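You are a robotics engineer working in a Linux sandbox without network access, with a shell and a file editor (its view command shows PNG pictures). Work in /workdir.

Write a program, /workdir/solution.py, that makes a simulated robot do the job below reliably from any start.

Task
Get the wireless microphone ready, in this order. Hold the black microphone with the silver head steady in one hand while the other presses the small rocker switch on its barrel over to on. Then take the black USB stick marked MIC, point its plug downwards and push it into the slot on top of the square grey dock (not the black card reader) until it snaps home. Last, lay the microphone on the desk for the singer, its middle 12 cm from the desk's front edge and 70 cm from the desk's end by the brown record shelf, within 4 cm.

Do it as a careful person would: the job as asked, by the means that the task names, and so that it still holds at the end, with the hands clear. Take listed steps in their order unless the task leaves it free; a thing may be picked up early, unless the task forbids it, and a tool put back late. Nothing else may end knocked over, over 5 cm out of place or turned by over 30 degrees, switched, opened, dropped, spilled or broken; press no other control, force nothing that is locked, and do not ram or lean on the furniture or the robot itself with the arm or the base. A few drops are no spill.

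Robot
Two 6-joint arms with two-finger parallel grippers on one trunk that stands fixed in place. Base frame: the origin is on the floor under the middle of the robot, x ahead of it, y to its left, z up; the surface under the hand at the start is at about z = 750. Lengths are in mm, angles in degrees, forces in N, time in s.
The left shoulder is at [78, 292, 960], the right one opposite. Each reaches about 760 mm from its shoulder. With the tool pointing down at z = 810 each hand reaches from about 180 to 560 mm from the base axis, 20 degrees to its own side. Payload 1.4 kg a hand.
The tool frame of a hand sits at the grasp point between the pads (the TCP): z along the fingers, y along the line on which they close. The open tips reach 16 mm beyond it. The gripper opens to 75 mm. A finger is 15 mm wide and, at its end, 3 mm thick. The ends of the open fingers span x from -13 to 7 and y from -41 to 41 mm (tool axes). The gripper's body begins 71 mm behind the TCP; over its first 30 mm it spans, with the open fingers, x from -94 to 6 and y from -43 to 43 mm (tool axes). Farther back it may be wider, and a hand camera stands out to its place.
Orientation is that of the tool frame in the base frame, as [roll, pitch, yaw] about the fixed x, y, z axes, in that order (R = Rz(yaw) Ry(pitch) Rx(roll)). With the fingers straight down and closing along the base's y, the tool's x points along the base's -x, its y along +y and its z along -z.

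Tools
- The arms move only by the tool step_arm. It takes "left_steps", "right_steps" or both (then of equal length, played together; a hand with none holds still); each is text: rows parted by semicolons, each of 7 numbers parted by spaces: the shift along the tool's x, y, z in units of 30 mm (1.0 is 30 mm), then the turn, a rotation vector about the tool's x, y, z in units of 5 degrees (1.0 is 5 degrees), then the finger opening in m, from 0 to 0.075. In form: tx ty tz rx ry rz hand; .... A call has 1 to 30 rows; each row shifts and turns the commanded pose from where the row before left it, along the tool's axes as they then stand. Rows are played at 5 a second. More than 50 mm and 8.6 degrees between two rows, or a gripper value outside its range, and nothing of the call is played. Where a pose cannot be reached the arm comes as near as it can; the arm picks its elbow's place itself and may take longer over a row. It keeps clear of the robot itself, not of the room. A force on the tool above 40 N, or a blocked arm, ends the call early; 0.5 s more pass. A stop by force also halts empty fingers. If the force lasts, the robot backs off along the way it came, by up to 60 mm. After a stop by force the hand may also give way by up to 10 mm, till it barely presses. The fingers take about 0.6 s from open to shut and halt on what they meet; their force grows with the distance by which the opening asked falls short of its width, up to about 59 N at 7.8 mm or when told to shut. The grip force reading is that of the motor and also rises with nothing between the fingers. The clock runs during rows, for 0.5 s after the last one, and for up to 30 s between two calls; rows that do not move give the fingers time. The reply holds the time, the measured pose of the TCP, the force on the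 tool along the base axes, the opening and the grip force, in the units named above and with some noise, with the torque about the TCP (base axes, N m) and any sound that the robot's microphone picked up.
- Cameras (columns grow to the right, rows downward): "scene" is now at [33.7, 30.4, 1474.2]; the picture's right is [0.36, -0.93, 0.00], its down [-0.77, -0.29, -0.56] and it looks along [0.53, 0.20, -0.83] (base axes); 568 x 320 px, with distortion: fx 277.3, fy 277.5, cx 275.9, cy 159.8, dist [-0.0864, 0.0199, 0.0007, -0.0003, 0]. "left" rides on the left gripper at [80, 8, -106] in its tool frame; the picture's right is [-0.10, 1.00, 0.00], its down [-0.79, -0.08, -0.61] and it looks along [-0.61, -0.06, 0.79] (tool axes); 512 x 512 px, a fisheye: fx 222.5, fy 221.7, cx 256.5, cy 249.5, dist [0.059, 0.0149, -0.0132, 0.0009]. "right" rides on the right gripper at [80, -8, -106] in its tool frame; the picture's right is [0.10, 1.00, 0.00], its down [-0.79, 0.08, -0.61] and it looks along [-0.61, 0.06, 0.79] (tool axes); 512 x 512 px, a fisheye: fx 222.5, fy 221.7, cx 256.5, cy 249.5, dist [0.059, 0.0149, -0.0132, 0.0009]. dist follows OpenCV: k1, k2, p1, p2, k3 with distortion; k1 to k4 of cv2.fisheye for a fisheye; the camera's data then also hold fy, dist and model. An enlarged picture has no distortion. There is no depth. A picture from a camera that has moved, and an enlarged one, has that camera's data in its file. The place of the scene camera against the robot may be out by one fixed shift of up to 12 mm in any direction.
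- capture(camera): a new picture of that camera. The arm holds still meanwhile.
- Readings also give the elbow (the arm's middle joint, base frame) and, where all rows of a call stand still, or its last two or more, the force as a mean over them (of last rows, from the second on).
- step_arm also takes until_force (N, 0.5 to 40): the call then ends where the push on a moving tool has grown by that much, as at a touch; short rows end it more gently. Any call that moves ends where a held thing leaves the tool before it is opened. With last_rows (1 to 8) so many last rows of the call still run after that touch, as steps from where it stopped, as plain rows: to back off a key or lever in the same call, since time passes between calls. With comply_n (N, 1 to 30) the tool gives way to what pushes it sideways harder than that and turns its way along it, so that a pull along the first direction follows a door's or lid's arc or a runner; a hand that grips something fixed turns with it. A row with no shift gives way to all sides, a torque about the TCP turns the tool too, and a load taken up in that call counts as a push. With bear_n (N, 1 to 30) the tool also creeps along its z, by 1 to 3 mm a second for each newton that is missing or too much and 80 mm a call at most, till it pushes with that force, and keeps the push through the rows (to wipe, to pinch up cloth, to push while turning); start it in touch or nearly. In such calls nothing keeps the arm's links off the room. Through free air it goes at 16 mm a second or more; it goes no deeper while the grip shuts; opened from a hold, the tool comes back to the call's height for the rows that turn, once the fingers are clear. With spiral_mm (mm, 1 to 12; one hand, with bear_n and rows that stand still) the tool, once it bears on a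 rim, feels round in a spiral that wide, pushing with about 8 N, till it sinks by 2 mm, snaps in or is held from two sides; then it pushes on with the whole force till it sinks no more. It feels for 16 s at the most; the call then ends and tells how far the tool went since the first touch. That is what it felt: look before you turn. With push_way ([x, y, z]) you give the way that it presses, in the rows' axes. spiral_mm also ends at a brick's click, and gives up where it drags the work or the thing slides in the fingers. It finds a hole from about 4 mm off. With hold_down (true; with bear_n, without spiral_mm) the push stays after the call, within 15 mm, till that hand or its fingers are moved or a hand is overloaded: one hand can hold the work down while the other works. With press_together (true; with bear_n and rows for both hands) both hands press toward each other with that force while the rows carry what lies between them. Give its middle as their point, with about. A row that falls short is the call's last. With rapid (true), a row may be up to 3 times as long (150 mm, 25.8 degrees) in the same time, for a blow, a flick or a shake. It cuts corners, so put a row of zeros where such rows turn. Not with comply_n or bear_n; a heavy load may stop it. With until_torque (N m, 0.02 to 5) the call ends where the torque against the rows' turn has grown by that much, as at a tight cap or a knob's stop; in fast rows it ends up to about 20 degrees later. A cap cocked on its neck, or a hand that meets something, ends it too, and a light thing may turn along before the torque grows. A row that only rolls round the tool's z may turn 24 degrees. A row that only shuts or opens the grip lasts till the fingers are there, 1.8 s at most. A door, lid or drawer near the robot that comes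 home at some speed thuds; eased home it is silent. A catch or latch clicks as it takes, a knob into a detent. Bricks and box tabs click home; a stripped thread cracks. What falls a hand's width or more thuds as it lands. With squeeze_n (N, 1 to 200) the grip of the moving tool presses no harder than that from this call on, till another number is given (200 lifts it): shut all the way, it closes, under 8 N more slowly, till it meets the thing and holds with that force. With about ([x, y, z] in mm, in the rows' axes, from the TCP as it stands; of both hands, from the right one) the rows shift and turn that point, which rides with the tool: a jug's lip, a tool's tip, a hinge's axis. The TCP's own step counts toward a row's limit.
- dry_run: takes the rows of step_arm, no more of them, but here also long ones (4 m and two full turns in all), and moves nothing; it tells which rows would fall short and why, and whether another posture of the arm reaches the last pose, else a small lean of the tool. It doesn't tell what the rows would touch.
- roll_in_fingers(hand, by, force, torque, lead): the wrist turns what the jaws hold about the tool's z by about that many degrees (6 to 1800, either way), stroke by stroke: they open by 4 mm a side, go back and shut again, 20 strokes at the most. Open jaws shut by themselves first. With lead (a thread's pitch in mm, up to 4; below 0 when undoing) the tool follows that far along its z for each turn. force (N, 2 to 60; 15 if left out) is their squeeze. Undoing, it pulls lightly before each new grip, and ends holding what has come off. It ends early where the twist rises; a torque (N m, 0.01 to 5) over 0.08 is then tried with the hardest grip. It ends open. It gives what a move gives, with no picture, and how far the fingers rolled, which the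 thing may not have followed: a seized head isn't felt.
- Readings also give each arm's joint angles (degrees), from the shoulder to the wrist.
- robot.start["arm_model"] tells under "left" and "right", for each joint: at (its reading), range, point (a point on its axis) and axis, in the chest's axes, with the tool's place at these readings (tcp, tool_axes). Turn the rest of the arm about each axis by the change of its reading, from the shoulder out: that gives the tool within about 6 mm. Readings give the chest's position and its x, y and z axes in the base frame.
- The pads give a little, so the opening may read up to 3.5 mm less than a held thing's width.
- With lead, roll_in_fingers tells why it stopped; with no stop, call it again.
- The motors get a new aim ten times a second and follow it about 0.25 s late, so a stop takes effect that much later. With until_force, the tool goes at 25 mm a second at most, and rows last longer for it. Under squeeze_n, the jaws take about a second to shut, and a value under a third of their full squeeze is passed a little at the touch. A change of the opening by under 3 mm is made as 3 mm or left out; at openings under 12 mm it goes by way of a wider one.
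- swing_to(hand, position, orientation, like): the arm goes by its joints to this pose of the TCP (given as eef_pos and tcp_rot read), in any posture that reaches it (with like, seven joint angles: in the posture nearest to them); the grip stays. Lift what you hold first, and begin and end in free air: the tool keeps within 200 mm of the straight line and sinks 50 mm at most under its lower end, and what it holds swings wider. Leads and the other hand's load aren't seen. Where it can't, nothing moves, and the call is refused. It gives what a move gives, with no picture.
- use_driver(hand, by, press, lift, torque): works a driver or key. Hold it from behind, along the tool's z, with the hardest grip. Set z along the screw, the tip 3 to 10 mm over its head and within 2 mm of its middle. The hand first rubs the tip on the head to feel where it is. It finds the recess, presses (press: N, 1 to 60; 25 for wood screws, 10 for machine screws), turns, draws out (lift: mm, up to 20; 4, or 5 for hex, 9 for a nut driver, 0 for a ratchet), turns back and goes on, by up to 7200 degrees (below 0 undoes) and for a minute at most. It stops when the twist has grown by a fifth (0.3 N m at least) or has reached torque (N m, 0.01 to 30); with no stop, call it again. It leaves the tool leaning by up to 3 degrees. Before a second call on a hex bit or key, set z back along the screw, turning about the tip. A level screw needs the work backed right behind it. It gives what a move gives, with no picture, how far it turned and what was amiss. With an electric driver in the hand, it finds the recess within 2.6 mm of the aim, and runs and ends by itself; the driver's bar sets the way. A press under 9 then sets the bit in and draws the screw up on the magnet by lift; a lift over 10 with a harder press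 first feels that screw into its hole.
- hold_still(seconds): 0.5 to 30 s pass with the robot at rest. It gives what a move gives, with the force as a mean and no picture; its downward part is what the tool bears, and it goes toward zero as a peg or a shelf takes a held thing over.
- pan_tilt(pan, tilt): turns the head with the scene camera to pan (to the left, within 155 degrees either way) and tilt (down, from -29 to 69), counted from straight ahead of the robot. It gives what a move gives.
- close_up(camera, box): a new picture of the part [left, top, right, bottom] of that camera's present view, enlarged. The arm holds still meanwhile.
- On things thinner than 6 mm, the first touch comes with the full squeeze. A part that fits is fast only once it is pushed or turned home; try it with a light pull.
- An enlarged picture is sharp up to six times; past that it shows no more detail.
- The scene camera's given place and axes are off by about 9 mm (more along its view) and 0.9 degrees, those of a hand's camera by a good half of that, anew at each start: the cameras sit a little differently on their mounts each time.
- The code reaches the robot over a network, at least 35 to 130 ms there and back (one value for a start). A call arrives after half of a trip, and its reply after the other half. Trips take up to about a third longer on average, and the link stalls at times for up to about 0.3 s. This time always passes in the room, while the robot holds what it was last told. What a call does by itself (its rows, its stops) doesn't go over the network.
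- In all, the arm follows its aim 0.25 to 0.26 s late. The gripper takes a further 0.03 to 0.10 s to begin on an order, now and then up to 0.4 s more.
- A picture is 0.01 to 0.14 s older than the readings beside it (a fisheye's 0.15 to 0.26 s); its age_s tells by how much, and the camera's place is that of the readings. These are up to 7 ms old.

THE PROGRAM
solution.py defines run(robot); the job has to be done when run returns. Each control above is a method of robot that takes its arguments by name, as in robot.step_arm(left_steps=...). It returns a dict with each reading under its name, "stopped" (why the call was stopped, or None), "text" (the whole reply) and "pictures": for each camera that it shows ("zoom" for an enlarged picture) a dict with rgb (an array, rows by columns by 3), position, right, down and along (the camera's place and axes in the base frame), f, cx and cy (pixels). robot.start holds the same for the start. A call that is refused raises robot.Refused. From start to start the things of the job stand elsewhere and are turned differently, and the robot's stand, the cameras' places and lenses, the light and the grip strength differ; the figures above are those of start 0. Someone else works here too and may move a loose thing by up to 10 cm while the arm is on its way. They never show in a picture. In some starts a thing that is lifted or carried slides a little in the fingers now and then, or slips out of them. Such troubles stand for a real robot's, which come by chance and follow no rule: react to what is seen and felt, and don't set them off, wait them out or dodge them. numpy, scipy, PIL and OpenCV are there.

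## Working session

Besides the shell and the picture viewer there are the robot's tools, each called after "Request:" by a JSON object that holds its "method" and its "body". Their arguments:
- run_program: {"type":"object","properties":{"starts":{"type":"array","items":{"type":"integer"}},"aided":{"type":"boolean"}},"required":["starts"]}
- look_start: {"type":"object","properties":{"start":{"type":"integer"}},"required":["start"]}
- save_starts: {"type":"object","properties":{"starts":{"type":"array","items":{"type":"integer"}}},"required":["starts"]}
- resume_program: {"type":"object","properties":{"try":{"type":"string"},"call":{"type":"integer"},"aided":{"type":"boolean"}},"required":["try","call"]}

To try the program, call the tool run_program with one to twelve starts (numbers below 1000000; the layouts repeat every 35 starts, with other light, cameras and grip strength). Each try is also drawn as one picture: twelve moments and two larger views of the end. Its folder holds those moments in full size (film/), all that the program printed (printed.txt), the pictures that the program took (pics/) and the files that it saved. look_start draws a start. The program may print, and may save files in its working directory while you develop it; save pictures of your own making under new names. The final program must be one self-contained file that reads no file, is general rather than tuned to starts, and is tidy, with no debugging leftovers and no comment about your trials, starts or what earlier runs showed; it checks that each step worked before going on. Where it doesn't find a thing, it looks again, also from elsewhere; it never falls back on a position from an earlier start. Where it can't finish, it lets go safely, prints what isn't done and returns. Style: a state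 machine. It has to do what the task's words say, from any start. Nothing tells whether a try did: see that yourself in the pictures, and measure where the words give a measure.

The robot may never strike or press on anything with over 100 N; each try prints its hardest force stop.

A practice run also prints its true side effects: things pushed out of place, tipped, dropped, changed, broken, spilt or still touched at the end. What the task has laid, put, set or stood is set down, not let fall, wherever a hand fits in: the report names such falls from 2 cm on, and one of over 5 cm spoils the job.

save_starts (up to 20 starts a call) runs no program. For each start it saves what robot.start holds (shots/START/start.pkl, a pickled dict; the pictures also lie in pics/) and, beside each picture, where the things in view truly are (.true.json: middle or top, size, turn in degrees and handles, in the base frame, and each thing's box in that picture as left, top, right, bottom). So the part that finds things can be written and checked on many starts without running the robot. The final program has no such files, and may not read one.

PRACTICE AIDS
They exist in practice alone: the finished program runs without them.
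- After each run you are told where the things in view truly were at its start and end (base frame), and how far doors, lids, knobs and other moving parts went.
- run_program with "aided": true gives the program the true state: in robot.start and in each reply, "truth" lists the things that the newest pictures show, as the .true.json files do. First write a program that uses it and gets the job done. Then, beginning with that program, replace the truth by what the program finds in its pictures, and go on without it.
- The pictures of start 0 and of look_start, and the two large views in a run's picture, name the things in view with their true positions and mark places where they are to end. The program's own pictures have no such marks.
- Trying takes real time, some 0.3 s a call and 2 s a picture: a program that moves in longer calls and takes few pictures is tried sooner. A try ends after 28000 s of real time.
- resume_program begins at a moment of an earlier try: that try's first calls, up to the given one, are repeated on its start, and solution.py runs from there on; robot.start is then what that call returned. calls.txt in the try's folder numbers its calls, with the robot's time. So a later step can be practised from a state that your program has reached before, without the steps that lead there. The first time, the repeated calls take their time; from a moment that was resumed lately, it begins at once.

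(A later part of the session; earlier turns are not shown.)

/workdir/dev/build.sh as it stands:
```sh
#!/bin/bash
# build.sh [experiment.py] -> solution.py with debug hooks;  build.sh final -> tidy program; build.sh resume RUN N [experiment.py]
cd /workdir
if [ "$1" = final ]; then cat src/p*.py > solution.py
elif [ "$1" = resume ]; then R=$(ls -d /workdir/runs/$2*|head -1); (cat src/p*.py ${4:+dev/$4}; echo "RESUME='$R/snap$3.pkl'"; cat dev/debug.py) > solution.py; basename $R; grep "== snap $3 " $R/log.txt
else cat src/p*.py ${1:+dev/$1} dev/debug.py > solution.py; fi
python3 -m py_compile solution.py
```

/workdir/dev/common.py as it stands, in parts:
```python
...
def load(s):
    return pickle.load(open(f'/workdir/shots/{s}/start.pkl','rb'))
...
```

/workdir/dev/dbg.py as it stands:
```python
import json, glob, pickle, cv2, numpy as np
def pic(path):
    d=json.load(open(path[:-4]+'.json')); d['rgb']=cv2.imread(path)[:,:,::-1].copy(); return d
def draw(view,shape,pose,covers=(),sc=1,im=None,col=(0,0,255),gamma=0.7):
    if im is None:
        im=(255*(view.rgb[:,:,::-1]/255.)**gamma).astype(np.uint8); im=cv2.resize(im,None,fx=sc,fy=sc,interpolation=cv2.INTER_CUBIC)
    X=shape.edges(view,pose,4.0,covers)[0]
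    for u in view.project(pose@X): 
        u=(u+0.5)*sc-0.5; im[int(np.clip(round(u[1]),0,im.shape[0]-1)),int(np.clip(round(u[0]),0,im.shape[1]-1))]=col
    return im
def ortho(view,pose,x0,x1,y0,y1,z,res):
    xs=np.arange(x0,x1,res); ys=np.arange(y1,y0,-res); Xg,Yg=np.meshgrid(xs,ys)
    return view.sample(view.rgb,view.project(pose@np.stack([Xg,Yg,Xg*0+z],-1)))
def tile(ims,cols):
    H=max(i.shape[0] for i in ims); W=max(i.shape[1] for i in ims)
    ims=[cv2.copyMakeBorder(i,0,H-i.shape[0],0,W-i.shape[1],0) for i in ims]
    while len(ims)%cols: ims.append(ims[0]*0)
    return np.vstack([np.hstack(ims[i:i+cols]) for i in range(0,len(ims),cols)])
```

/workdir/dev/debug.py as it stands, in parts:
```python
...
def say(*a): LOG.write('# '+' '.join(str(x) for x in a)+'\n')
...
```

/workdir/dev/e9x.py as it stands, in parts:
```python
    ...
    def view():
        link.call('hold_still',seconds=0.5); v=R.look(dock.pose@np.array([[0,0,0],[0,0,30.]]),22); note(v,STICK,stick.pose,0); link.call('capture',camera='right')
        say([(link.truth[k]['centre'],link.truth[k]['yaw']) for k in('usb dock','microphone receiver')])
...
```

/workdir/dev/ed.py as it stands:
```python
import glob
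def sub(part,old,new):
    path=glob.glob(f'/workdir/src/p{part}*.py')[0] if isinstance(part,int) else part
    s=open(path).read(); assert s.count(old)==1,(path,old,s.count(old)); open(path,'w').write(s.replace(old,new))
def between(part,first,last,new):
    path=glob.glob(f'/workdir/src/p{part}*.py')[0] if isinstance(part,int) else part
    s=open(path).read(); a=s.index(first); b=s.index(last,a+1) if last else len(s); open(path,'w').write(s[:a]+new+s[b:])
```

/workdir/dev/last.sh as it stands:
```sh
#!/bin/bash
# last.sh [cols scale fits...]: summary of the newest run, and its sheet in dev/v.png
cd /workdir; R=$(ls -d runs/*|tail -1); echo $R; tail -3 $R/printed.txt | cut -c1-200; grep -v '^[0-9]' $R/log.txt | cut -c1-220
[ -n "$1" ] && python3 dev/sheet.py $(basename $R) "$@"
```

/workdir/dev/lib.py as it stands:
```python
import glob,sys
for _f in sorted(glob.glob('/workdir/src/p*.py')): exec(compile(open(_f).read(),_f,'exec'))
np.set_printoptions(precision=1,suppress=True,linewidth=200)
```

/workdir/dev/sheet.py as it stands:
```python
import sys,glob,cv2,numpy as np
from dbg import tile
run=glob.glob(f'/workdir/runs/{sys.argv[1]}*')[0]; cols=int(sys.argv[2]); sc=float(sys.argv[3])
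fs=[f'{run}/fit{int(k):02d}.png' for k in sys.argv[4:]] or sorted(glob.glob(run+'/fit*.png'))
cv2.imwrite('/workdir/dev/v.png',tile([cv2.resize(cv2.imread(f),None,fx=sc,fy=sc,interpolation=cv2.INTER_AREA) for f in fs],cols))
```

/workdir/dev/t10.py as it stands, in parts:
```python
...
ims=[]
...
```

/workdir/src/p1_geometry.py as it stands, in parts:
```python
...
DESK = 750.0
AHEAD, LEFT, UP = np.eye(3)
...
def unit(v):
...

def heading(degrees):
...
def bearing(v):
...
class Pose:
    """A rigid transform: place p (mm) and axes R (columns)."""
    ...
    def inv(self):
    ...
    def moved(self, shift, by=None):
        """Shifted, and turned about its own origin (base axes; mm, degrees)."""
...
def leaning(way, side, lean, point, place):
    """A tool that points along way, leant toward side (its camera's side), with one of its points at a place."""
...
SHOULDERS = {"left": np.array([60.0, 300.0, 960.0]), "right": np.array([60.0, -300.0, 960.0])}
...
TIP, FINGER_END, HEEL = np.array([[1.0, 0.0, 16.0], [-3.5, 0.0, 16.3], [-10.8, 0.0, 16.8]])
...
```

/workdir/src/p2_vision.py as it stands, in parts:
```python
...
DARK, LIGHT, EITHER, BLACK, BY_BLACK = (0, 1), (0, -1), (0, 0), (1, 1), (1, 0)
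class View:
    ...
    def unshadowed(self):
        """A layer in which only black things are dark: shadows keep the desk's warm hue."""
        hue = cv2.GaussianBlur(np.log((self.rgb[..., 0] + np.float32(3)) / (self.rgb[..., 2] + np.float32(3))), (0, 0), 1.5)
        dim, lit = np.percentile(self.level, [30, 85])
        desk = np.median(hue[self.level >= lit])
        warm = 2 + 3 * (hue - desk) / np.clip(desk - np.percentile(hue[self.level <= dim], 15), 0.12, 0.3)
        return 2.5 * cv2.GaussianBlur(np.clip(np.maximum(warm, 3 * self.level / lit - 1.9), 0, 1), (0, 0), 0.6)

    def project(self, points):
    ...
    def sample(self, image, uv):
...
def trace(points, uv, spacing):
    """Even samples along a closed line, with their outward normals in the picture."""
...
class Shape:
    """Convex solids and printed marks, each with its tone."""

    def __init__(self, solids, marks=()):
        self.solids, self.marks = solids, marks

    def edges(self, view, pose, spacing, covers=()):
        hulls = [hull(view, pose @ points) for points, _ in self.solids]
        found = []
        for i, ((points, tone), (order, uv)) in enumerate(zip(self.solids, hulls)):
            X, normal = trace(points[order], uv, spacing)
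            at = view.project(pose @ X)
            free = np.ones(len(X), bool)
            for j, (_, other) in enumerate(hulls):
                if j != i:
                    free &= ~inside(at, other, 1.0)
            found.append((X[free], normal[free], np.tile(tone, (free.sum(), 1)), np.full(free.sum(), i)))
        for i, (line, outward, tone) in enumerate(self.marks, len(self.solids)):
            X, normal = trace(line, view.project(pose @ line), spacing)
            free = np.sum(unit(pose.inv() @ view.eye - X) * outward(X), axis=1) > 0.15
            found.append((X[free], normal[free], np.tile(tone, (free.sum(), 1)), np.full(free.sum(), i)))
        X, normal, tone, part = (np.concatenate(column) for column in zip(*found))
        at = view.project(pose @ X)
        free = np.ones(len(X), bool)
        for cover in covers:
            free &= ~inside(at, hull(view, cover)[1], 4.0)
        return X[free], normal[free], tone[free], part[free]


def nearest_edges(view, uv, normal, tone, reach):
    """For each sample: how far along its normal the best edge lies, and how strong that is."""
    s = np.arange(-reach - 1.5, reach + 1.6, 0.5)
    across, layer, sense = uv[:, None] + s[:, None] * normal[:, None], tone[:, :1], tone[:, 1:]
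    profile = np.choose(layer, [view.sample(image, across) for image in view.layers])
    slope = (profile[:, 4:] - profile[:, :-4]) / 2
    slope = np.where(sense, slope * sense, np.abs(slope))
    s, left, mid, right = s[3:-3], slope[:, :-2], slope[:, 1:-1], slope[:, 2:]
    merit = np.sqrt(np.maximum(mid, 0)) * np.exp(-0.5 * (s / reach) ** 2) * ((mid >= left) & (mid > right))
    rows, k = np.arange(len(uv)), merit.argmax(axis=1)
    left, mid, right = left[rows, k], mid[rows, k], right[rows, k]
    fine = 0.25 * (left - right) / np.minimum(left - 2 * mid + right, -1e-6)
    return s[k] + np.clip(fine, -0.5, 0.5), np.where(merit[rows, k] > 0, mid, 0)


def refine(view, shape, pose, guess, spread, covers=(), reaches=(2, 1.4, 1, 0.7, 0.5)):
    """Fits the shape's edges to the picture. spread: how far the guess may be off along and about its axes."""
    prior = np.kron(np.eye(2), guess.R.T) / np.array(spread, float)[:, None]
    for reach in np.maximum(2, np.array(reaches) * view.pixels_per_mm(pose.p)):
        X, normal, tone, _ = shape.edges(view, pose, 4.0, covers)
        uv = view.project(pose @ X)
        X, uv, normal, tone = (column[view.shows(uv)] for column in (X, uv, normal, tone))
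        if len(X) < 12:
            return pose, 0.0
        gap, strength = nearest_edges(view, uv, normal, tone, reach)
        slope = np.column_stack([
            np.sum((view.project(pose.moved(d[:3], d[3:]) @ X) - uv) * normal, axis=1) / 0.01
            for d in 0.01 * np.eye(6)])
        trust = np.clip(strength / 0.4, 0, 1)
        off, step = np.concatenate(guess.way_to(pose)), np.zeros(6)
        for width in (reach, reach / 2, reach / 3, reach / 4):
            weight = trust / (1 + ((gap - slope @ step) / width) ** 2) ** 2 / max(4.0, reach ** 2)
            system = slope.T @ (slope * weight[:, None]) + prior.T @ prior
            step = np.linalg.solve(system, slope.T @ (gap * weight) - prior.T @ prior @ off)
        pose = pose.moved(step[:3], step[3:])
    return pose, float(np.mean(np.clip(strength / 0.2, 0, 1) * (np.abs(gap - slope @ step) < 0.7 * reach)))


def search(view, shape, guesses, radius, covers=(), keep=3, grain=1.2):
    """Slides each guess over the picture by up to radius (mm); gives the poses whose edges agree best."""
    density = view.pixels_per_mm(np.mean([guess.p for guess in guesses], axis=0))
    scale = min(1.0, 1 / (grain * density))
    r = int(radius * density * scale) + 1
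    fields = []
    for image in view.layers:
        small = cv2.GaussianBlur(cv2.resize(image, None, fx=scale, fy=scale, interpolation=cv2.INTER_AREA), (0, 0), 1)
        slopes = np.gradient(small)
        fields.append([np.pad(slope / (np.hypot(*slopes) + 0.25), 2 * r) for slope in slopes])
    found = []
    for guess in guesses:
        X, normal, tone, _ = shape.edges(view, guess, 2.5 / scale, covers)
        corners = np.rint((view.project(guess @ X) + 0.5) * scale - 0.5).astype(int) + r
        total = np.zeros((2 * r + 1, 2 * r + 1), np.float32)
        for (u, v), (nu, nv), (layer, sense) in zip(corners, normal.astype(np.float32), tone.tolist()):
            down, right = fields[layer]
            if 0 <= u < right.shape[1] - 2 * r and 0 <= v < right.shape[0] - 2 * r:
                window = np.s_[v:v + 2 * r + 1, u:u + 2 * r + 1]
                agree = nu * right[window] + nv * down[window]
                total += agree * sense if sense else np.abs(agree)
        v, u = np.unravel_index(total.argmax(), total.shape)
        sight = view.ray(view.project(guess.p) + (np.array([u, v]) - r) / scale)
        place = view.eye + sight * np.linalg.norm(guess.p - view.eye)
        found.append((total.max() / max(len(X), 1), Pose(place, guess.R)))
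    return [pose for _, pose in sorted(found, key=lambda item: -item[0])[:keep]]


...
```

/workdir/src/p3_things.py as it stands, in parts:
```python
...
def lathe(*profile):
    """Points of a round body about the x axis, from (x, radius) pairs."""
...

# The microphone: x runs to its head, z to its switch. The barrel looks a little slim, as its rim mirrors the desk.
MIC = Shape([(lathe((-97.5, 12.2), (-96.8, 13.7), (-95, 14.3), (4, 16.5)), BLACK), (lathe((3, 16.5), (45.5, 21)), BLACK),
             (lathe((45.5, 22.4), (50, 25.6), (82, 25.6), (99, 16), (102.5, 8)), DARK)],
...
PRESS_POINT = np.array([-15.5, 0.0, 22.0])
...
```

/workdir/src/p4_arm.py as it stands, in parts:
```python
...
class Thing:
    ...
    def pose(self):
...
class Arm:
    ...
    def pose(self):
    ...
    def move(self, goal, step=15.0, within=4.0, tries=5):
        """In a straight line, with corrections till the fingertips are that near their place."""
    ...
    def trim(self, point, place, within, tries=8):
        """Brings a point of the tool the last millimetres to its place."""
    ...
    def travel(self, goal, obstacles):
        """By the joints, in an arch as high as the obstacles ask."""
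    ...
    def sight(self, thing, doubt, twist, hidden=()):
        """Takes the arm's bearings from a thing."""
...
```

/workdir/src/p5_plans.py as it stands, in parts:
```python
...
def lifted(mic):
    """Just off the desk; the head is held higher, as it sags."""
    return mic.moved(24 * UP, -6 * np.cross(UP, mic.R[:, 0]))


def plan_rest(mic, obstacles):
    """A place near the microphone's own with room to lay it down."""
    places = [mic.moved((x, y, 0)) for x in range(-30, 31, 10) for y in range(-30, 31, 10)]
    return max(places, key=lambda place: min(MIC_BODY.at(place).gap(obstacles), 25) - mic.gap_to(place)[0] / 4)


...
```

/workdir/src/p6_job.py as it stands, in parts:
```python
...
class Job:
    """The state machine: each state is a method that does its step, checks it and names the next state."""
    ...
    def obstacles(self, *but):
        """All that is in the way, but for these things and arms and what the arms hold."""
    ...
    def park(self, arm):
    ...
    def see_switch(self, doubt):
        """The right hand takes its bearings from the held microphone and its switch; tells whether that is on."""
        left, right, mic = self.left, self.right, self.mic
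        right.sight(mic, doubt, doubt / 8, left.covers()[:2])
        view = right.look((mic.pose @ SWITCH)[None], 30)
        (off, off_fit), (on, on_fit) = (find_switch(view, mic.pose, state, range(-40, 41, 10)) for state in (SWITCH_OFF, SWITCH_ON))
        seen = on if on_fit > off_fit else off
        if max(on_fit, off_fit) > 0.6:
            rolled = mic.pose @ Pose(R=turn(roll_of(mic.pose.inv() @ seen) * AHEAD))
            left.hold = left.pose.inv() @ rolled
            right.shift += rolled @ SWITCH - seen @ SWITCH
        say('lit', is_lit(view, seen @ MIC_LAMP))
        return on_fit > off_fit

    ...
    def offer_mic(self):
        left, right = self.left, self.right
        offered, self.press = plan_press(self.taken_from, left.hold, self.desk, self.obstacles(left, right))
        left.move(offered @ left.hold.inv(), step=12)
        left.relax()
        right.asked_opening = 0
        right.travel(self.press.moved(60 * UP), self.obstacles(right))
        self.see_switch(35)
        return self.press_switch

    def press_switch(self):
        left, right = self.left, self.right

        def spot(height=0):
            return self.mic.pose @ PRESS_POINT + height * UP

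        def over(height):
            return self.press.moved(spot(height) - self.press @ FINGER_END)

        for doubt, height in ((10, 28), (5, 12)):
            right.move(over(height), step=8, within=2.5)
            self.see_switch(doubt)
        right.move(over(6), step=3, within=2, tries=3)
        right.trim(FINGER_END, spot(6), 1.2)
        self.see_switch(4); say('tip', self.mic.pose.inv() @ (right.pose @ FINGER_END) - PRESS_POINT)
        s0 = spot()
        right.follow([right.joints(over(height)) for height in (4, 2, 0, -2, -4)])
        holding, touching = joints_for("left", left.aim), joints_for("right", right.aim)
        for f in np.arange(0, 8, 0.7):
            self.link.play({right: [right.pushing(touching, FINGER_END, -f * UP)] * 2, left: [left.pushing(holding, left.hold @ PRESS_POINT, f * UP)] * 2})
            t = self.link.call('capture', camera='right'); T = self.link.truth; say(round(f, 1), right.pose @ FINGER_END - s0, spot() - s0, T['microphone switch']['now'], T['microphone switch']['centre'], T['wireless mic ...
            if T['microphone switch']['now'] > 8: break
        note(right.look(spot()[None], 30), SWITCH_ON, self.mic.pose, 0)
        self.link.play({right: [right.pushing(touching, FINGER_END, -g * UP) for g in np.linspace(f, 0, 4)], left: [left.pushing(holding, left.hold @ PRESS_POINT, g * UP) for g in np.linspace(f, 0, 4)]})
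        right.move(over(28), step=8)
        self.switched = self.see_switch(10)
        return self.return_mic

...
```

View /workdir/dev/v.png

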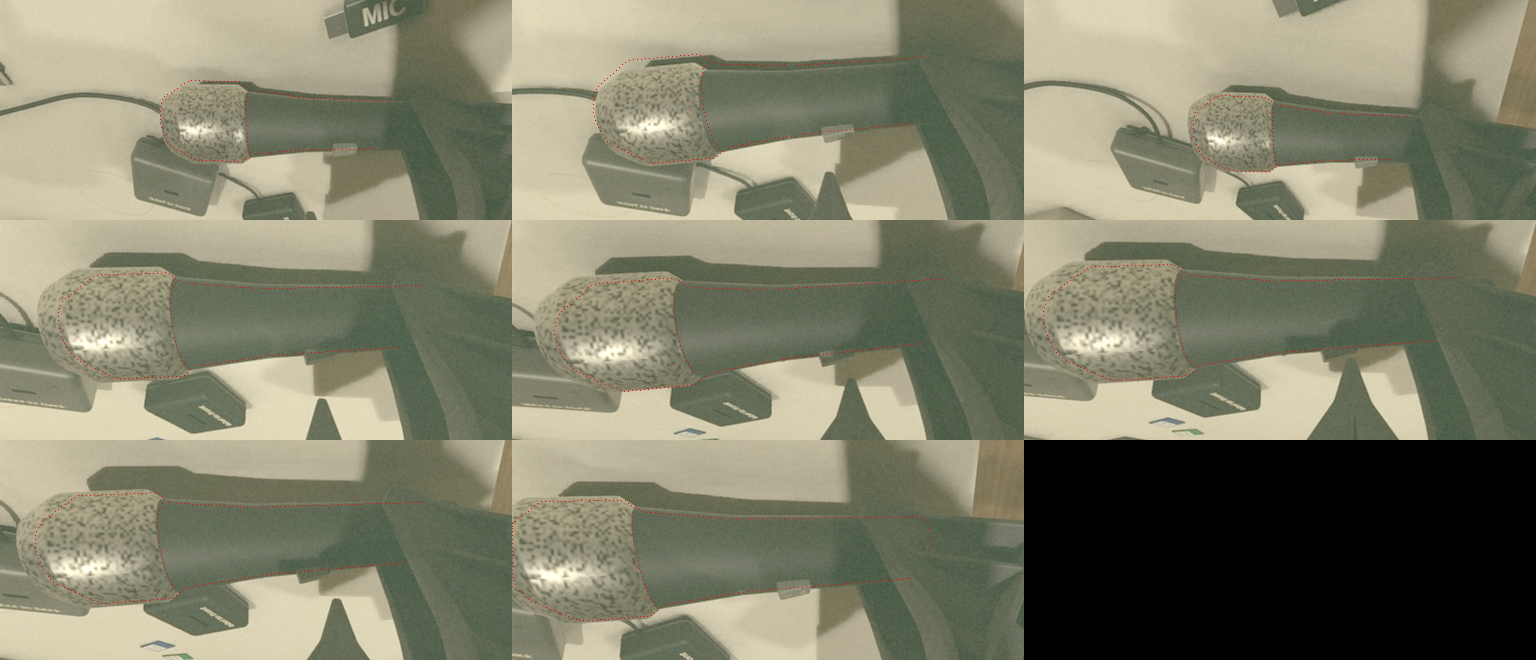

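```bash
cd /workdir/dev && cat > /tmp/ed1.py <<'EOF'
from ed import *
between(2,'def nearest_edges','    s, left, mid','''def rises(view, uv, normal, tone, steps, span):
    """How much the picture changes in the expected sense over a span of steps along the samples' normals."""
    across, layer, sense = uv[:, None] + steps[:, None] * normal[:, None], tone[:, :1], tone[:, 1:]
    profile = np.choose(layer, [view.sample(image, across) for image in view.layers])
    change = profile[:, span:] - profile[:, :-span]
    return np.where(sense, change * sense, np.abs(change))


def nearest_edges(view, uv, normal, tone, reach):
    """For each sample: how far along its normal the best edge lies, and how strong that is."""
    s = np.arange(-reach - 1.5, reach + 1.6, 0.5)
    slope = rises(view, uv, normal, tone, s, 4) / 2
''')
between(2,"    return pose, float(np.mean","def search",'''    change = rises(view, view.project(pose @ X), normal, tone, np.array([-reach, reach]), 1)
    return pose, float(np.mean(np.tanh(change / 0.6)))


''')
between(3,'MIC = Shape(','MIC_BODY','''MIC = Shape([(lathe((-97.5, 13), (-96.8, 14.5), (-95, 15.1), (6, 17.1)), BLACK), (lathe((5, 17.1), (45.5, 21.2)), BLACK),
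             (lathe((45.5, 22.4), (50, 25.6), (82, 25.6), (99, 16), (102.5, 8)), DARK)],
            [(lathe((45.5, 21.2)), lambda points: unit(points * [0, 1, 1]), BY_BLACK)])
''')
sub(2,"return 2.5 * cv2","return 1.5 * cv2")
EOF
PYTHONPATH=. python3 /tmp/ed1.py; python3 t10.py; python3 t12.py | awk '{printf "%s %s %s %s; ",$2,$3,$4,$5}'; python3 t10.py >/dev/null
```

```text
4 0.67 [ 10.6  30.8 -22.5] [ 4.8  1.9 -2.3] 2.3
7 0.59 [ 24.5   9.5 -21. ] [-2.3 -1.1  0.4] 2.4
4 0.72 [ 22.1  30.  -25.6] [ 2.7  1.  -0.4] 2.2
6 0.58 [ 22.9   3.8 -13.1] [-0.5 -0.3 -0.6] 2.3
8 0.62 [20.4  3.  -8.8] [0.4 0.8 3.4] 2.3
11 0.56 [23.7 -8.7 -6.4] [ 0.5 -0.  -1.1] 2.4
0.66 [-9.4 3.1 -0.5]; 0.71 [14.3 -5.3 -0.5]; 0.57 [ 5. 13.1; 0.66 [15.2 5.5 -0.5]; 0.56 [ 3.9 -4.; 0.57 [11.7 5.8 -0.5]; 0.7 [18.6 12.6 -0.5]; 0.6 [14.2 -0.9 -0.5]; 0.54 [-13.1 0.8 -0.5]; 0.58 [-7.5 -9.7 -0.5]; 0.67 [24.7 -1. -0.5]; 0.62 [-6.5 -2.1 -0.5]; 
```

View /workdir/dev/v.png

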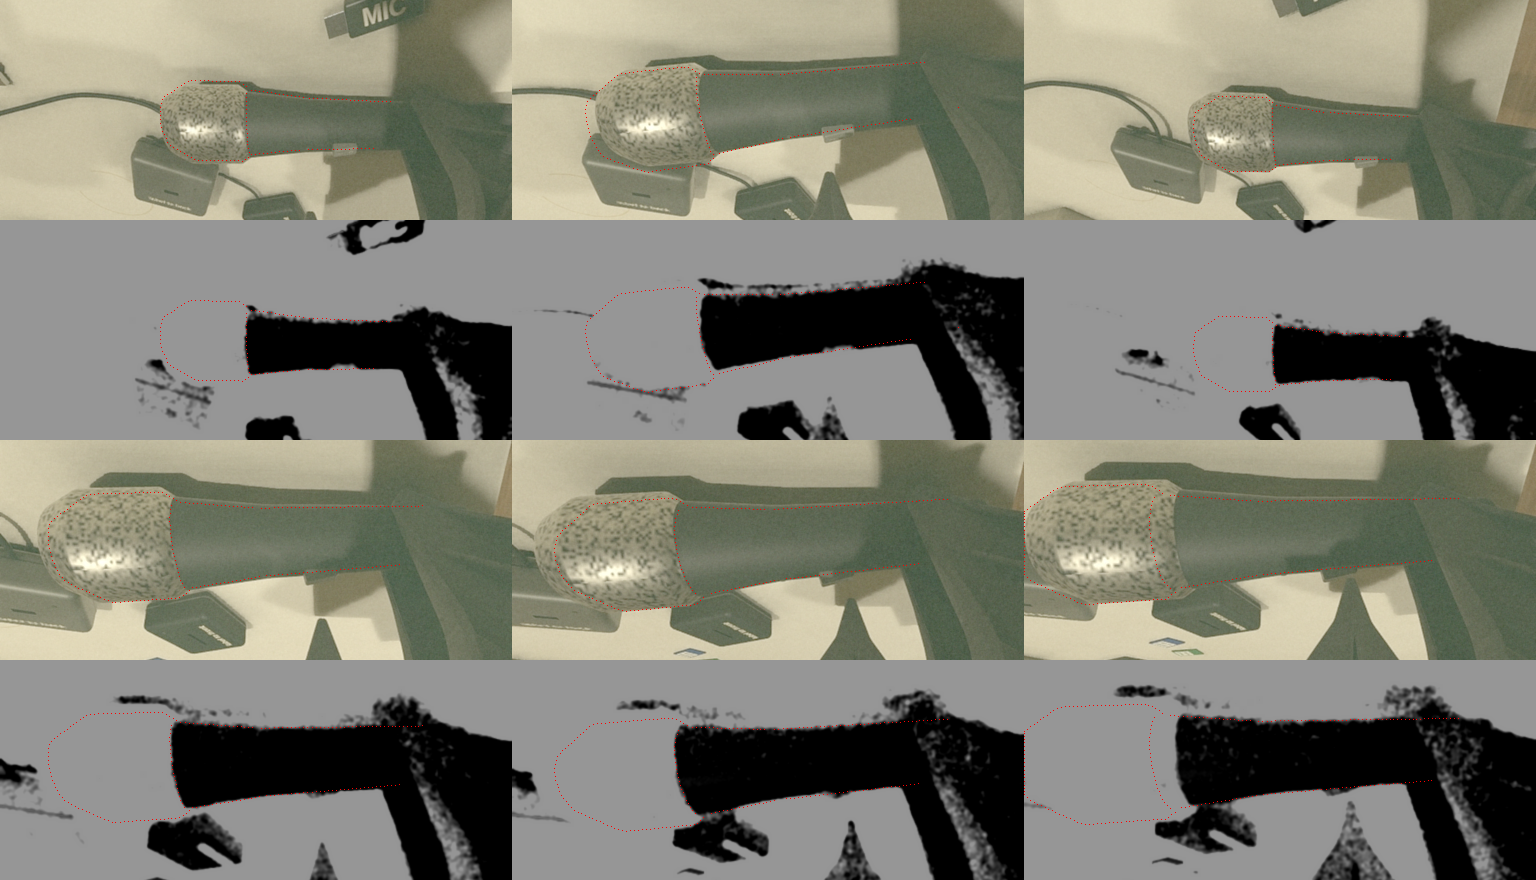

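```bash
cd /workdir/dev && cat > /tmp/ed1.py <<'EOF'
from ed import *
sub(2,'''"""Convex solids and printed marks, each with its tone."""''','''"""Convex solids and printed marks, each with its tone. A solid without a tone only hides the others."""''')
sub(2,'''            X, normal = trace(points[order], uv, spacing)
''','''            if tone is None:
                continue
            X, normal = trace(points[order], uv, spacing)
''')
s=open('../src/p2_vision.py').read().replace(", np.full(free.sum(), i)))","))").replace("for i, (line, outward, tone) in enumerate(self.marks, len(self.solids)):","for line, outward, tone in self.marks:").replace("X, normal, tone, part =","X, normal, tone =").replace(", tone[free], part[free]",", tone[free]").replace("X, normal, tone, _ =","X, normal, tone =");open('../src/p2_vision.py','w').write(s)
sub(3,"(102.5, 8)), DARK)]","(102.5, 8)), None)]")
sub(3,"BY_BLACK)])","BY_BLACK)] * 2)")
sub(3," The barrel looks a little slim, as its rim mirrors the desk.","")
sub(5,"mic.moved(24 * UP","mic.moved(32 * UP")
sub(6,"self.see_switch(35)","self.see_switch(55)")
sub(6,"doubt / 8, left","doubt / 14, left")
between(6,"        for doubt, height in ((10, 28)","        s0 = spot()","""        for doubt, height in ((14, 25), (7, 9)):
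            right.move(over(height), step=6, tries=3)
            self.see_switch(doubt)
        right.trim(FINGER_END, spot(7), 1.2)
        self.see_switch(4); say('tip', self.mic.pose.inv() @ (right.pose @ FINGER_END) - PRESS_POINT)
""")
EOF
PYTHONPATH=. python3 /tmp/ed1.py; python3 t10.py; python3 t12.py | awk '{printf "%s %s %s %s; ",$2,$3,$4,$5}'; ./build.sh resume 032 3
```

```text
4 0.69 [  5.6  28.6 -16.3] [ 3.1  0.6 -4.5] 2.1
7 0.77 [ 26.3  11.5 -24.5] [0.1 0.5 2.1] 2.2
4 0.8 [ 15.8  28.  -19.7] [ 2.3  0.3 -3.2] 2.0
6 0.82 [ 22.8   4.3 -13.3] [ 1.   0.3 -0.4] 2.2
8 0.8 [ 22.7   2.6 -10.3] [-0.2  0.   0.6] 2.1
11 0.8 [ 23.5   0.2 -10.1] [ 1.2  0.4 -0.3] 2.1
0.74 [-9.4 3.5 -0.5]; 0.85 [13.1 -2.7 -0.5]; 0.6 [ 5. 13.1; 0.85 [15.1 5.7 -0.5]; 0.6 [ 6. -3.; 0.57 [11.6 5.8 -0.5]; 0.85 [18.6 12.6 -0.5]; 0.62 [12.3 0.1 -0.5]; 0.83 [-12.6 -0.6 -0.5]; 0.6 [-7.6 -9.5 -0.5]; 0.86 [24.6 -1. -0.5]; 0.64 [-5.1 -1.7 -0.5]; 032_start0
== snap 3 take_mic call 17 t 40.0
```

```bash
cd /workdir/dev && sed -i 's/in ((14, 25), (7, 9))/in ((22, 25), (8, 9))/' ../src/p6_job.py && ./build.sh resume 032 3
```

```text
032_start0
== snap 3 take_mic call 17 t 40.0
```

Request:
{"method": "resume_program", "body": {"try": "032_start0", "call": 17, "aided": true}}

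```text
start 0: the program crashed; ended at 104 s after 53 calls; force stops 0; side effects: microphone is still touched; picture: runs/033_start0/film.png
truly, at the start (base frame, mm): wireless microphone middle [557.0, 137.0, 772.0], turned -135.0 degrees; microphone switch middle [552.0, 159.0, 787.0], turned to -10.0 degrees (shut -10.0, open 10.0); usb dock middle [638.0, -63.0, 766.0], turned 92.0 degrees; desk front top [173.0, -315.0, 750.0], turned -135.0 degrees; pitch wheel middle [417.0, -368.0, 790.0], turned to -0.0 degrees (shut -40.0, open 40.0); modulation wheel middle [396.0, -389.0, 790.0], turned to -0.0 degrees (shut 0.0, open 80.0); volume slider middle [374.0, -412.0, 813.0], slid to 22.0 (shut 0.0, open 44.0); octave down button middle [461.0, -409.0, 807.0], slid to -0.0 (shut 0.0, open 2.0); octave up button middle [440.0, -431.0, 807.0], slid to -0.0 (shut 0.0, open 2.0); first octave c key middle [358.0, -442.0, 799.0], turned to -0.0 degrees (shut 0.0, open 3.0); midi keyboard power switch middle [418.0, -454.0, 808.0], turned to 10.0 degrees (shut -10.0, open 10.0); first octave d key middle [341.0, -462.0, 799.0], turned to -0.0 degrees (shut 0.0, open 3.0); first octave c sharp key middle [373.0, -473.0, 804.0], turned to -0.0 degrees (shut 0.0, open 3.0); first octave e key middle [322.0, -480.0, 799.0], turned to -0.0 degrees (shut 0.0, open 3.0); first octave d sharp key middle [353.0, -494.0, 804.0], turned to -0.0 degrees (shut 0.0, open 3.0); first octave f key middle [307.0, -493.0, 799.0], turned to -0.0 degrees (shut 0.0, open 3.0)
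truly, at the end (base frame, mm): wireless microphone middle [473.0, 26.0, 774.0], turned -128.0 degrees; microphone switch middle [459.0, 43.0, 791.0], turned to -10.0 degrees (shut -10.0, open 10.0); usb dock middle [638.0, -63.0, 766.0], turned 92.0 degrees; desk front top [173.0, -315.0, 750.0], turned -135.0 degrees; microphone receiver middle [445.0, 21.0, 754.0], turned -135.0 degrees; reader cord middle [622.0, -37.0, 755.0]; card reader middle [658.0, 50.0, 763.0], turned -135.0 degrees; usb stick middle [580.0, -204.0, 754.0], turned -65.0 degrees; usb stick middle [620.0, -224.0, 754.0], turned -57.0 degrees; usb stick middle [617.0, -270.0, 754.0], turned -35.0 degrees; usb stick middle [597.0, -316.0, 754.0], turned -73.0 degrees; memory card middle [811.0, 25.0, 751.0], turned -125.0 degrees; pitch wheel middle [417.0, -368.0, 790.0], turned to -0.0 degrees (shut -40.0, open 40.0); modulation wheel middle [396.0, -389.0, 790.0], turned to -0.0 degrees (shut 0.0, open 80.0); memory card middle [852.0, 51.0, 751.0], turned -150.0 degrees; volume slider middle [374.0, -412.0, 813.0], slid to 22.0 (shut 0.0, open 44.0)
truly, parts that move: microphone switch turns from -10 (shut) to 10 (open) degrees: -10 at the start, -10 to -10 on the way, -10 at the end; pitch wheel turns from -40 (shut) to 40 (open) degrees: -0 at the start, -0 to -0 on the way, -0 at the end; modulation wheel turns from 0 (shut) to 80 (open) degrees: -0 at the start, -0 to -0 on the way, -0 at the end; volume slider slides from 0 (shut) to 44 (open) mm: 22 at the start, 22 to 22 on the way, 22 at the end; octave down button slides from 0 (shut) to 2 (open) mm: -0 at the start, -0 to -0 on the way, -0 at the end; octave up button slides from 0 (shut) to 2 (open) mm: -0 at the start, -0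 to -0 on the way, -0 at the end; first octave c key turns from 0 (shut) to 3 (open) degrees: -0 at the start, -0 to -0 on the way, -0 at the end; midi keyboard power switch turns from -10 (shut) to 10 (open) degrees: 10 at the start, 10 to 10 on the way, 10 at the end
Traceback (most recent call last):
  File "solution.py", line 1312, in run
    try: _run(robot)
         ~~~~^^^^^^^
  File "solution.py", line 1243, in run
    state = state()
  File "solution.py", line 1297, in g
    try: return f(self)
                ~^^^^^^
  File "solution.py", line 1152, in press_switch
    self.link.play({right: [right.pushing(touching, FINGER_END, -f * UP)] * 2, left: [left.pushing(holding, left.hold @ PRESS_POINT, f * UP)] * 2})
    ~~~~~~~~~~~~~~^^^^^^^^^^^^^^^^^^^^^^^^^^^^^^^^^^^^^^^^^^^^^^^^^^^^^^^^^^^^^^^^^^^^^^^^^^^^^^^^^^^^^^^^^^^^^^^^^^^^^^^^^^^^^^^^^^^^^^^^^^^^^^^^^
  File "solution.py", line 640, in play
    raise Setback(f"a move fell short: {reply['stopped'] or 'out of reach'}")
<run_path>.Setback: a move fell short: stopped in row 1 (left hand): the arm was blocked (hand on the other arm); the commanded pose is now the measured one
```

```bash
cd /workdir && dev/last.sh 5 0.6
```

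```text
runs/033_start0
  File "solution.py", line 640, in play
    raise Setback(f"a move fell short: {reply['stopped'] or 'out of reach'}")
<run_path>.Setback: a move fell short: stopped in row 1 (left hand): the arm was blocked (hand on the other arm); the commanded pose is now the measured one
== snap 0 take_mic call 17 t 40.0
   fit 0 mic 0.92 [14.4  7.1 -6.3] [-2.7 -1.2 -2.6]
   fit 1 mic 0.51 [-4.9 -4.4  1.9] [1.8 0.7 0.6]
== snap 1 offer_mic call 32 t 64.8
   fit 2 mic 0.49 [-6.4 19.6  4.7] [ 1.2  0.6 -2.4]
   fit 3 off 0.53 [ 3.  -3.3  0.2] [ 9.6 -8.8  2.4]
   fit 4 on 0.54 [-2.4  2.8 -0.1] [ 12.8 -11.7   3.2]
# lit False
== snap 2 press_switch call 40 t 79.4
   fit 5 mic 0.45 [-3.6  3.3 -0.4] [ 0.2  0.2 -0.4]
   fit 6 off 0.51 [ 1.9 -0.9  0.9] [ 18.9 -17.2   4.6]
   fit 7 on 0.57 [ 1.5 -0.5  0.9] [ 19.1 -17.4   4.6]
# lit False
   fit 8 mic 0.40 [-1.8  0.3 -1.3] [ 0.   0.  -0.1]
   fit 9 off 0.48 [ 0.6 -0.1  0.4] [ 20.4 -18.5   5. ]
   fit 10 on 0.57 [ 0.4 -0.8 -0.3] [ 17.9 -16.4   4.4]
# lit False
   fit 11 mic 0.36 [-0.4  0.1 -0.3] [ 0.  0. -0.]
   fit 12 off 0.47 [1.2 0.1 1.2] [ 23.8 -21.6   5.8]
   fit 13 on 0.55 [-0.7 -1.  -1.5] [ 15.2 -13.9   3.8]
# lit True
# tip [ 1.8 -0.   6.4]
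# 0.0 [ 0.3  0.5 -3.8] [-0.1  0.1 -0.1] -10.0 [462.0, 39.0, 797.0] 89 
# 0.7 [-2.4 -1.5 -7.8] [ 0.9 -0.6  1.6] -10.0 [463.0, 39.0, 798.0] 88 
# 1.4 [ -3.8  -2.2 -11.6] [ 3.7 -2.7  7.7] -10.0 [466.0, 37.0, 803.0] 87 
# 2.1 [ -3.6  -2.5 -11.6] [ 3.9 -2.5  8. ] -10.0 [466.0, 37.0, 803.0] 87 
# 2.8 [ -3.8  -2.4 -11.8] [ 4.1 -2.7  8.2] -10.0 [466.0, 37.0, 803.0] 87 
# 3.5 [ -4.2  -2.7 -12. ] [ 4.4 -2.8  8.4] -10.0 [466.0, 37.0, 803.0] 87 
# 4.2 [ -4.6  -2.7 -12.2] [ 4.6 -2.6  8.7] -10.0 [467.0, 37.0, 803.0] 87 
# 4.9 [ -4.7  -2.9 -12.1] [ 5.  -2.2  8.9] -10.0 [467.0, 37.0, 803.0] 87 
!! press_switch: a move fell short: stopped in row 1 (left hand): the arm was blocked (hand on the other arm); the commanded pose is now the measured one
```

```bash
cd /workdir/dev && python3 sheet.py 033 3 0.9 1 2 3 5 11 12;  grep -n "^[0-9]" ../runs/033_start0/log.txt | sed -n '5,22p' | cut -c1-150
```

```text
8:26 54.8 l n2  [536.7, 201.2, 766.5] [-179.5, 50.6, 109.3] F[2.3, 1.3, 4.3] o59.8/0.0 
9:27 56.3 l n5  [536.4, 201.3, 765.8] [-179.3, 50.8, 109.5] F[-1.3, 1.8, 6.6] o59.8/0.0 
10:28 57.9 l n5  [536.6, 201.2, 765.4] [-179.4, 50.8, 109.4] F[-7.5, 2.9, 9.6] o59.5/0.2 
11:29 59.7 l n5  [546.1, 202.0, 764.1] [176.1, 51.1, 105.8] F[-2.0, 2.1, 6.1] o30.9/58.4 
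12:30 61.4 l n6  [542.2, 206.3, 767.2] [177.1, 54.1, 107.6] F[2.6, 1.1, -4.1] o30.8/59.3 
13:31 63.2 l n6  [542.1, 204.1, 776.2] [177.5, 55.2, 107.8] F[0.6, -0.1, -4.7] o30.8/58.7 
14:32 64.8 l n5  [546.6, 202.5, 786.0] [175.0, 56.7, 105.1] F[1.9, -0.5, -4.6] o30.8/58.6 
16:33 69.5 l n18  [416.6, 68.3, 782.5] [175.7, 55.4, 131.7] F[3.2, -1.4, -5.1] o30.8/59.0 
17:34 70.7 l n3  [418.7, 68.2, 783.5] [174.4, 55.7, 131.1] F[-2.9, 1.3, 0.3] o30.8/58.7 
18:35 71.8 l n3  [424.2, 67.8, 786.4] [172.9, 56.9, 130.3] F[-2.0, 1.2, 0.9] o30.8/58.6 
19:36 73.0 l n3  [424.0, 67.4, 786.7] [173.0, 57.0, 130.4] F[2.1, -0.7, -2.9] o30.8/59.1 
20:37 78.4 r n24  [448.6, 1.8, 894.9] [179.6, 19.8, -127.5] F[-5.2, -4.4, -0.5] o0.0/43.6 
26:41 83.9 r n8  [444.0, 20.7, 864.4] [178.6, 20.6, -130.4] F[0.3, -0.1, 1.6] o0.0/43.7 
31:45 87.8 r n5  [441.0, 22.6, 848.8] [178.5, 20.6, -130.8] F[-0.1, -0.5, 2.6] o0.0/43.3 
36:49 90.9 r n2  [438.7, 23.9, 845.2] [178.5, 20.5, -130.8] F[1.5, -0.5, 1.1] o0.0/44.0 
42:53 95.0 r n7  [438.6, 24.9, 834.7] [178.1, 20.8, -131.3] F[-0.4, -0.3, 1.3] o0.0/43.6 
43:54 95.9 l n2  [423.6, 67.5, 786.7] [173.0, 57.0, 130.4] F[0.9, 0.1, -2.6] o30.8/58.8 
45:56 97.0 l n2  [424.8, 66.8, 788.1] [172.7, 57.3, 130.1] F[-0.9, 0.6, -2.1] o30.8/58.2 
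```

View /workdir/dev/v.png

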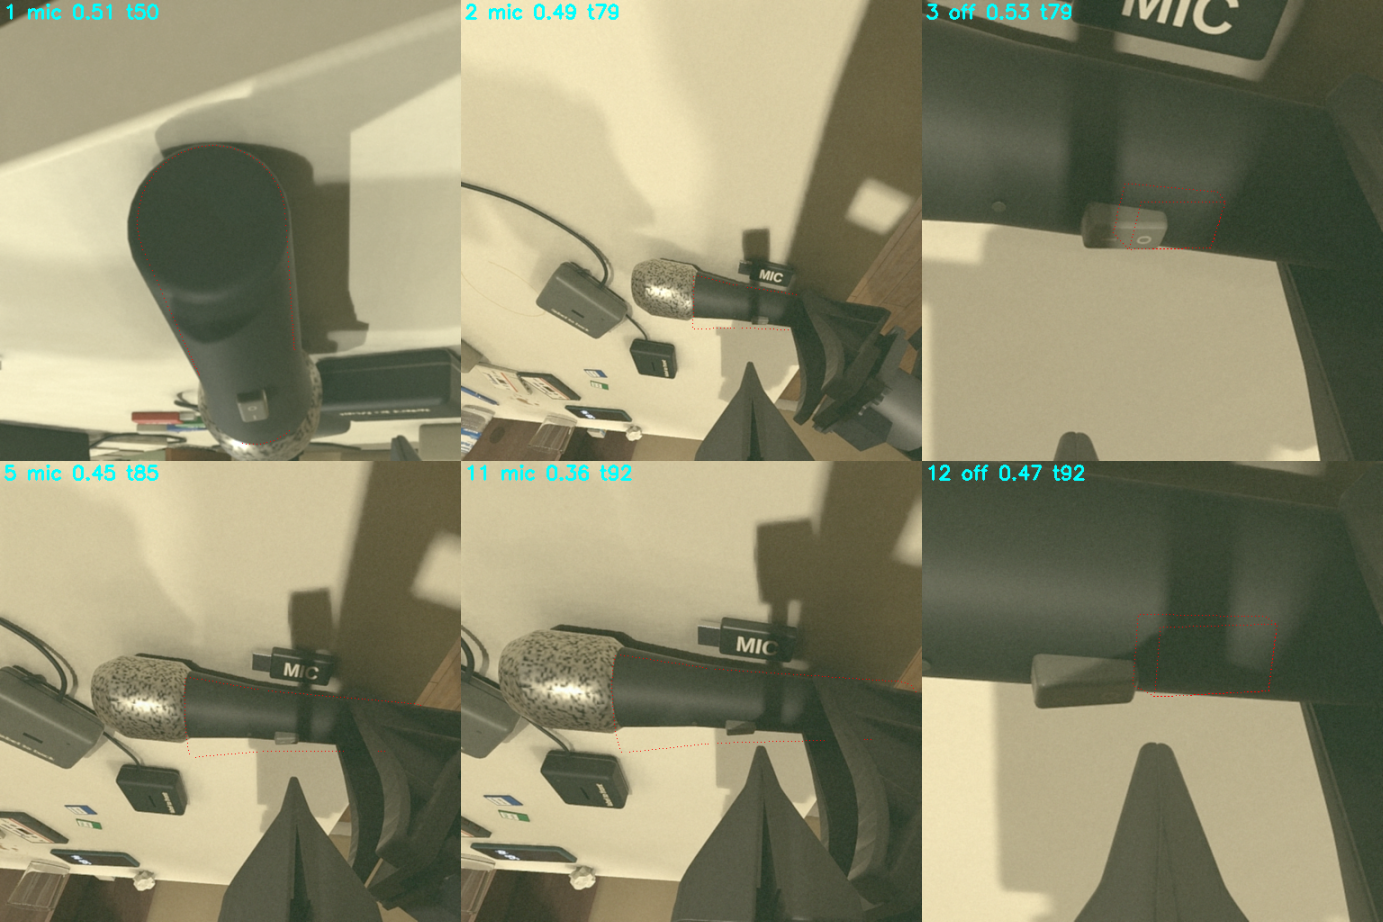

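```bash
cd /workdir/dev && cat > snap.py <<'EOF'
import lib,pickle,glob
from lib import *
class _U(pickle.Unpickler):
    def persistent_load(self,k): return None if k=='robot' else getattr(lib,k)
def snap(run,n): return _U(open(glob.glob(f'/workdir/runs/{run}*')[0]+f'/snap{n}.pkl','rb')).load()[0]
def readings(run,side):
    import re
    out={}
    for l in open(glob.glob(f'/workdir/runs/{run}*')[0]+'/log.txt'):
        m=re.match(r'(\d+) \S+ '+side[0]+r' n\d+ .*?(\[.*?\]) (\[.*?\]) F(\[.*?\])',l)
        if m: out[int(m[1])]=(Pose(eval(m[2]),Rotation.from_euler('xyz',eval(m[3]),degrees=True).as_matrix()),eval(m[4]))
    return out
EOF
cat > t14.py <<'EOF'
from snap import *
for run,n in (('033',1),('032',4)):
    j=snap(run,n); L=j.left; print(run,L.shift,L.turn,L.lens_shift,j.right.lens_shift,'hold',L.hold.inv().p,'mic',j.taken_from.p)
    for k,(p,F) in readings(run,'left').items():
        if 22<k<34: q=p.moved(L.shift,L.turn); print(k,j.taken_from.inv()@(q@TIP),(q@TIP)[2]-750,F,q.R[2,1].round(2))
EOF
python3 t14.py; python3 - <<'EOF'
import json
print(open('/workdir/start0/pics/000_left.json').read()[:600])
EOF
```

```text
033 [-10.   -7.9   5.6] [0.9 0.5 1.9] [ 1.3 -2.8  1.9] [-3.4 -4.7  4.2] hold [-84.2   8.4   4.4] mic [558.2 112.2 771.5]
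24 [-76.3  -1.   -5. ] 10.982147573000361 [0.2, 0.1, 2.3] -0.01
25 [-76.8  -0.5  -4.1] 11.801907900741753 [1.1, -0.6, -0.2] -0.01
26 [-75.9  -0.7  -5. ] 10.962180114750709 [2.3, 1.3, 4.3] -0.01
27 [-76.2  -1.   -5.6] 10.302944234053825 [-1.3, 1.8, 6.6] -0.01
28 [-76.   -0.8  -6.1] 9.902722501446988 [-7.5, 2.9, 9.6] -0.01
29 [-73.4   8.9  -7.4] 8.684337048985412 [-2.0, 2.1, 6.1] 0.04
30 [-78.    6.8  -3.4] 12.397247923675081 [2.6, 1.1, -4.1] 0.03
31 [-75.1   5.8   5.7] 21.630260837736046 [0.6, -0.1, -4.7] 0.02
32 [-71.    9.5  15.5] 31.782431969509958 [1.9, -0.5, -4.6] 0.04
33 [   6.  -154.2    5.5] 27.997830059789635 [3.2, -1.4, -5.1] 0.05
032 [ -8.5 -14.6   2. ] [-0.4 -0.1  1.1] [ 1.3 -2.8  1.9] [-3.4 -4.7  4.2] hold [-85.5   4.    1.9] mic [558.2 112.2 771.5]
24 [-76.1  -0.8  -8.3] 7.665631731656958 [-3.4, 1.0, 3.2] -0.0
25 [-76.6  -0.3  -7.5] 8.385608309980967 [0.6, -0.5, 0.2] -0.0
26 [-75.5  -0.9  -8.7] 7.285658263186974 [-4.4, 0.3, 5.5] -0.0
27 [-75.3  -0.9  -8.9] 7.127717862850204 [-2.7, 1.2, 7.1] -0.01
28 [-74.6   4.2  -9.9] 6.10888610870802 [-3.1, 0.4, 5.0] 0.01
29 [-77.9   2.9  -7.6] 8.170085899496144 [4.8, -0.3, -4.6] 0.01
30 [-76.4   1.7  -3.8] 12.134958503594817 [2.3, -0.1, -4.7] -0.01
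31 [-74.3   2.5   0.3] 16.31007984640189 [-0.1, -0.8, -4.4] 0.0
32 [-71.5   6.1   8.5] 24.76849421364375 [3.2, 1.1, -4.0] 0.02
33 [ 22.8 -98.6  -2.7] 20.843330778486575 [3.1, 0.5, -4.8] -0.01
{"position": [197.8, 194.6, 1138.6], "right": [0.0971, 0.9953, -0.0053], "down": [0.787, -0.0734, 0.6126], "along": [0.6093, -0.0637, -0.7904], "f": 222.5, "cx": 256.5, "cy": 249.5, "fy": 221.7, "dist": [0.059, 0.0149, -0.0132, 0.0009], "model": "fisheye", "age_s": 0.236}
```

```bash
cd /workdir/dev && cat > e11.py <<'EOF'

def take_mic(self):
    stick=self.stick
    for arm,leans in ((self.right,(-35,0,20,40)),(self.left,(0,40))):
        for lean in leans:
            side=heading(bearing(SHOULDERS[arm.side]-stick.pose.p))*(1 if lean>=0 else 1)
            spot=stick.pose.p*[1,1,0]+DESK*UP+(55*heading(-135) if lean>=0 else 60*heading(-150))
            if lean<0: side=heading(-45)
            goal=leaning(-UP,side,lean,TIP if lean>=0 else HEEL,spot)
            arm.asked_opening=20
            try:
                arm.travel(goal.moved(50*UP),self.obstacles(arm)); arm.sight(stick,35,4)
                arm.move(goal.moved(14*UP),step=8,tries=2); arm.sight(stick,8,1.5)
                for h in (8,4,0,-4,-8):
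                    arm.move(goal.moved(h*UP),step=3,tries=1); arm.sight(stick,5,1)
                    say(arm.side,lean,h,'tip',(arm.pose@TIP-spot),'heel',(arm.pose@HEEL)[2]-DESK,'shift',arm.shift,self.link.readings[arm.side+'_ft_force'],round(arm.pose.R[2,1],3))
            except Setback as e: say(e)
            arm.move(arm.pose.moved(60*UP),within=15)
        self.park(arm)
Job.take_mic=take_mic
EOF
./build.sh resume 032 3 e11.py
```

```text
032_start0
== snap 3 take_mic call 17 t 40.0
```

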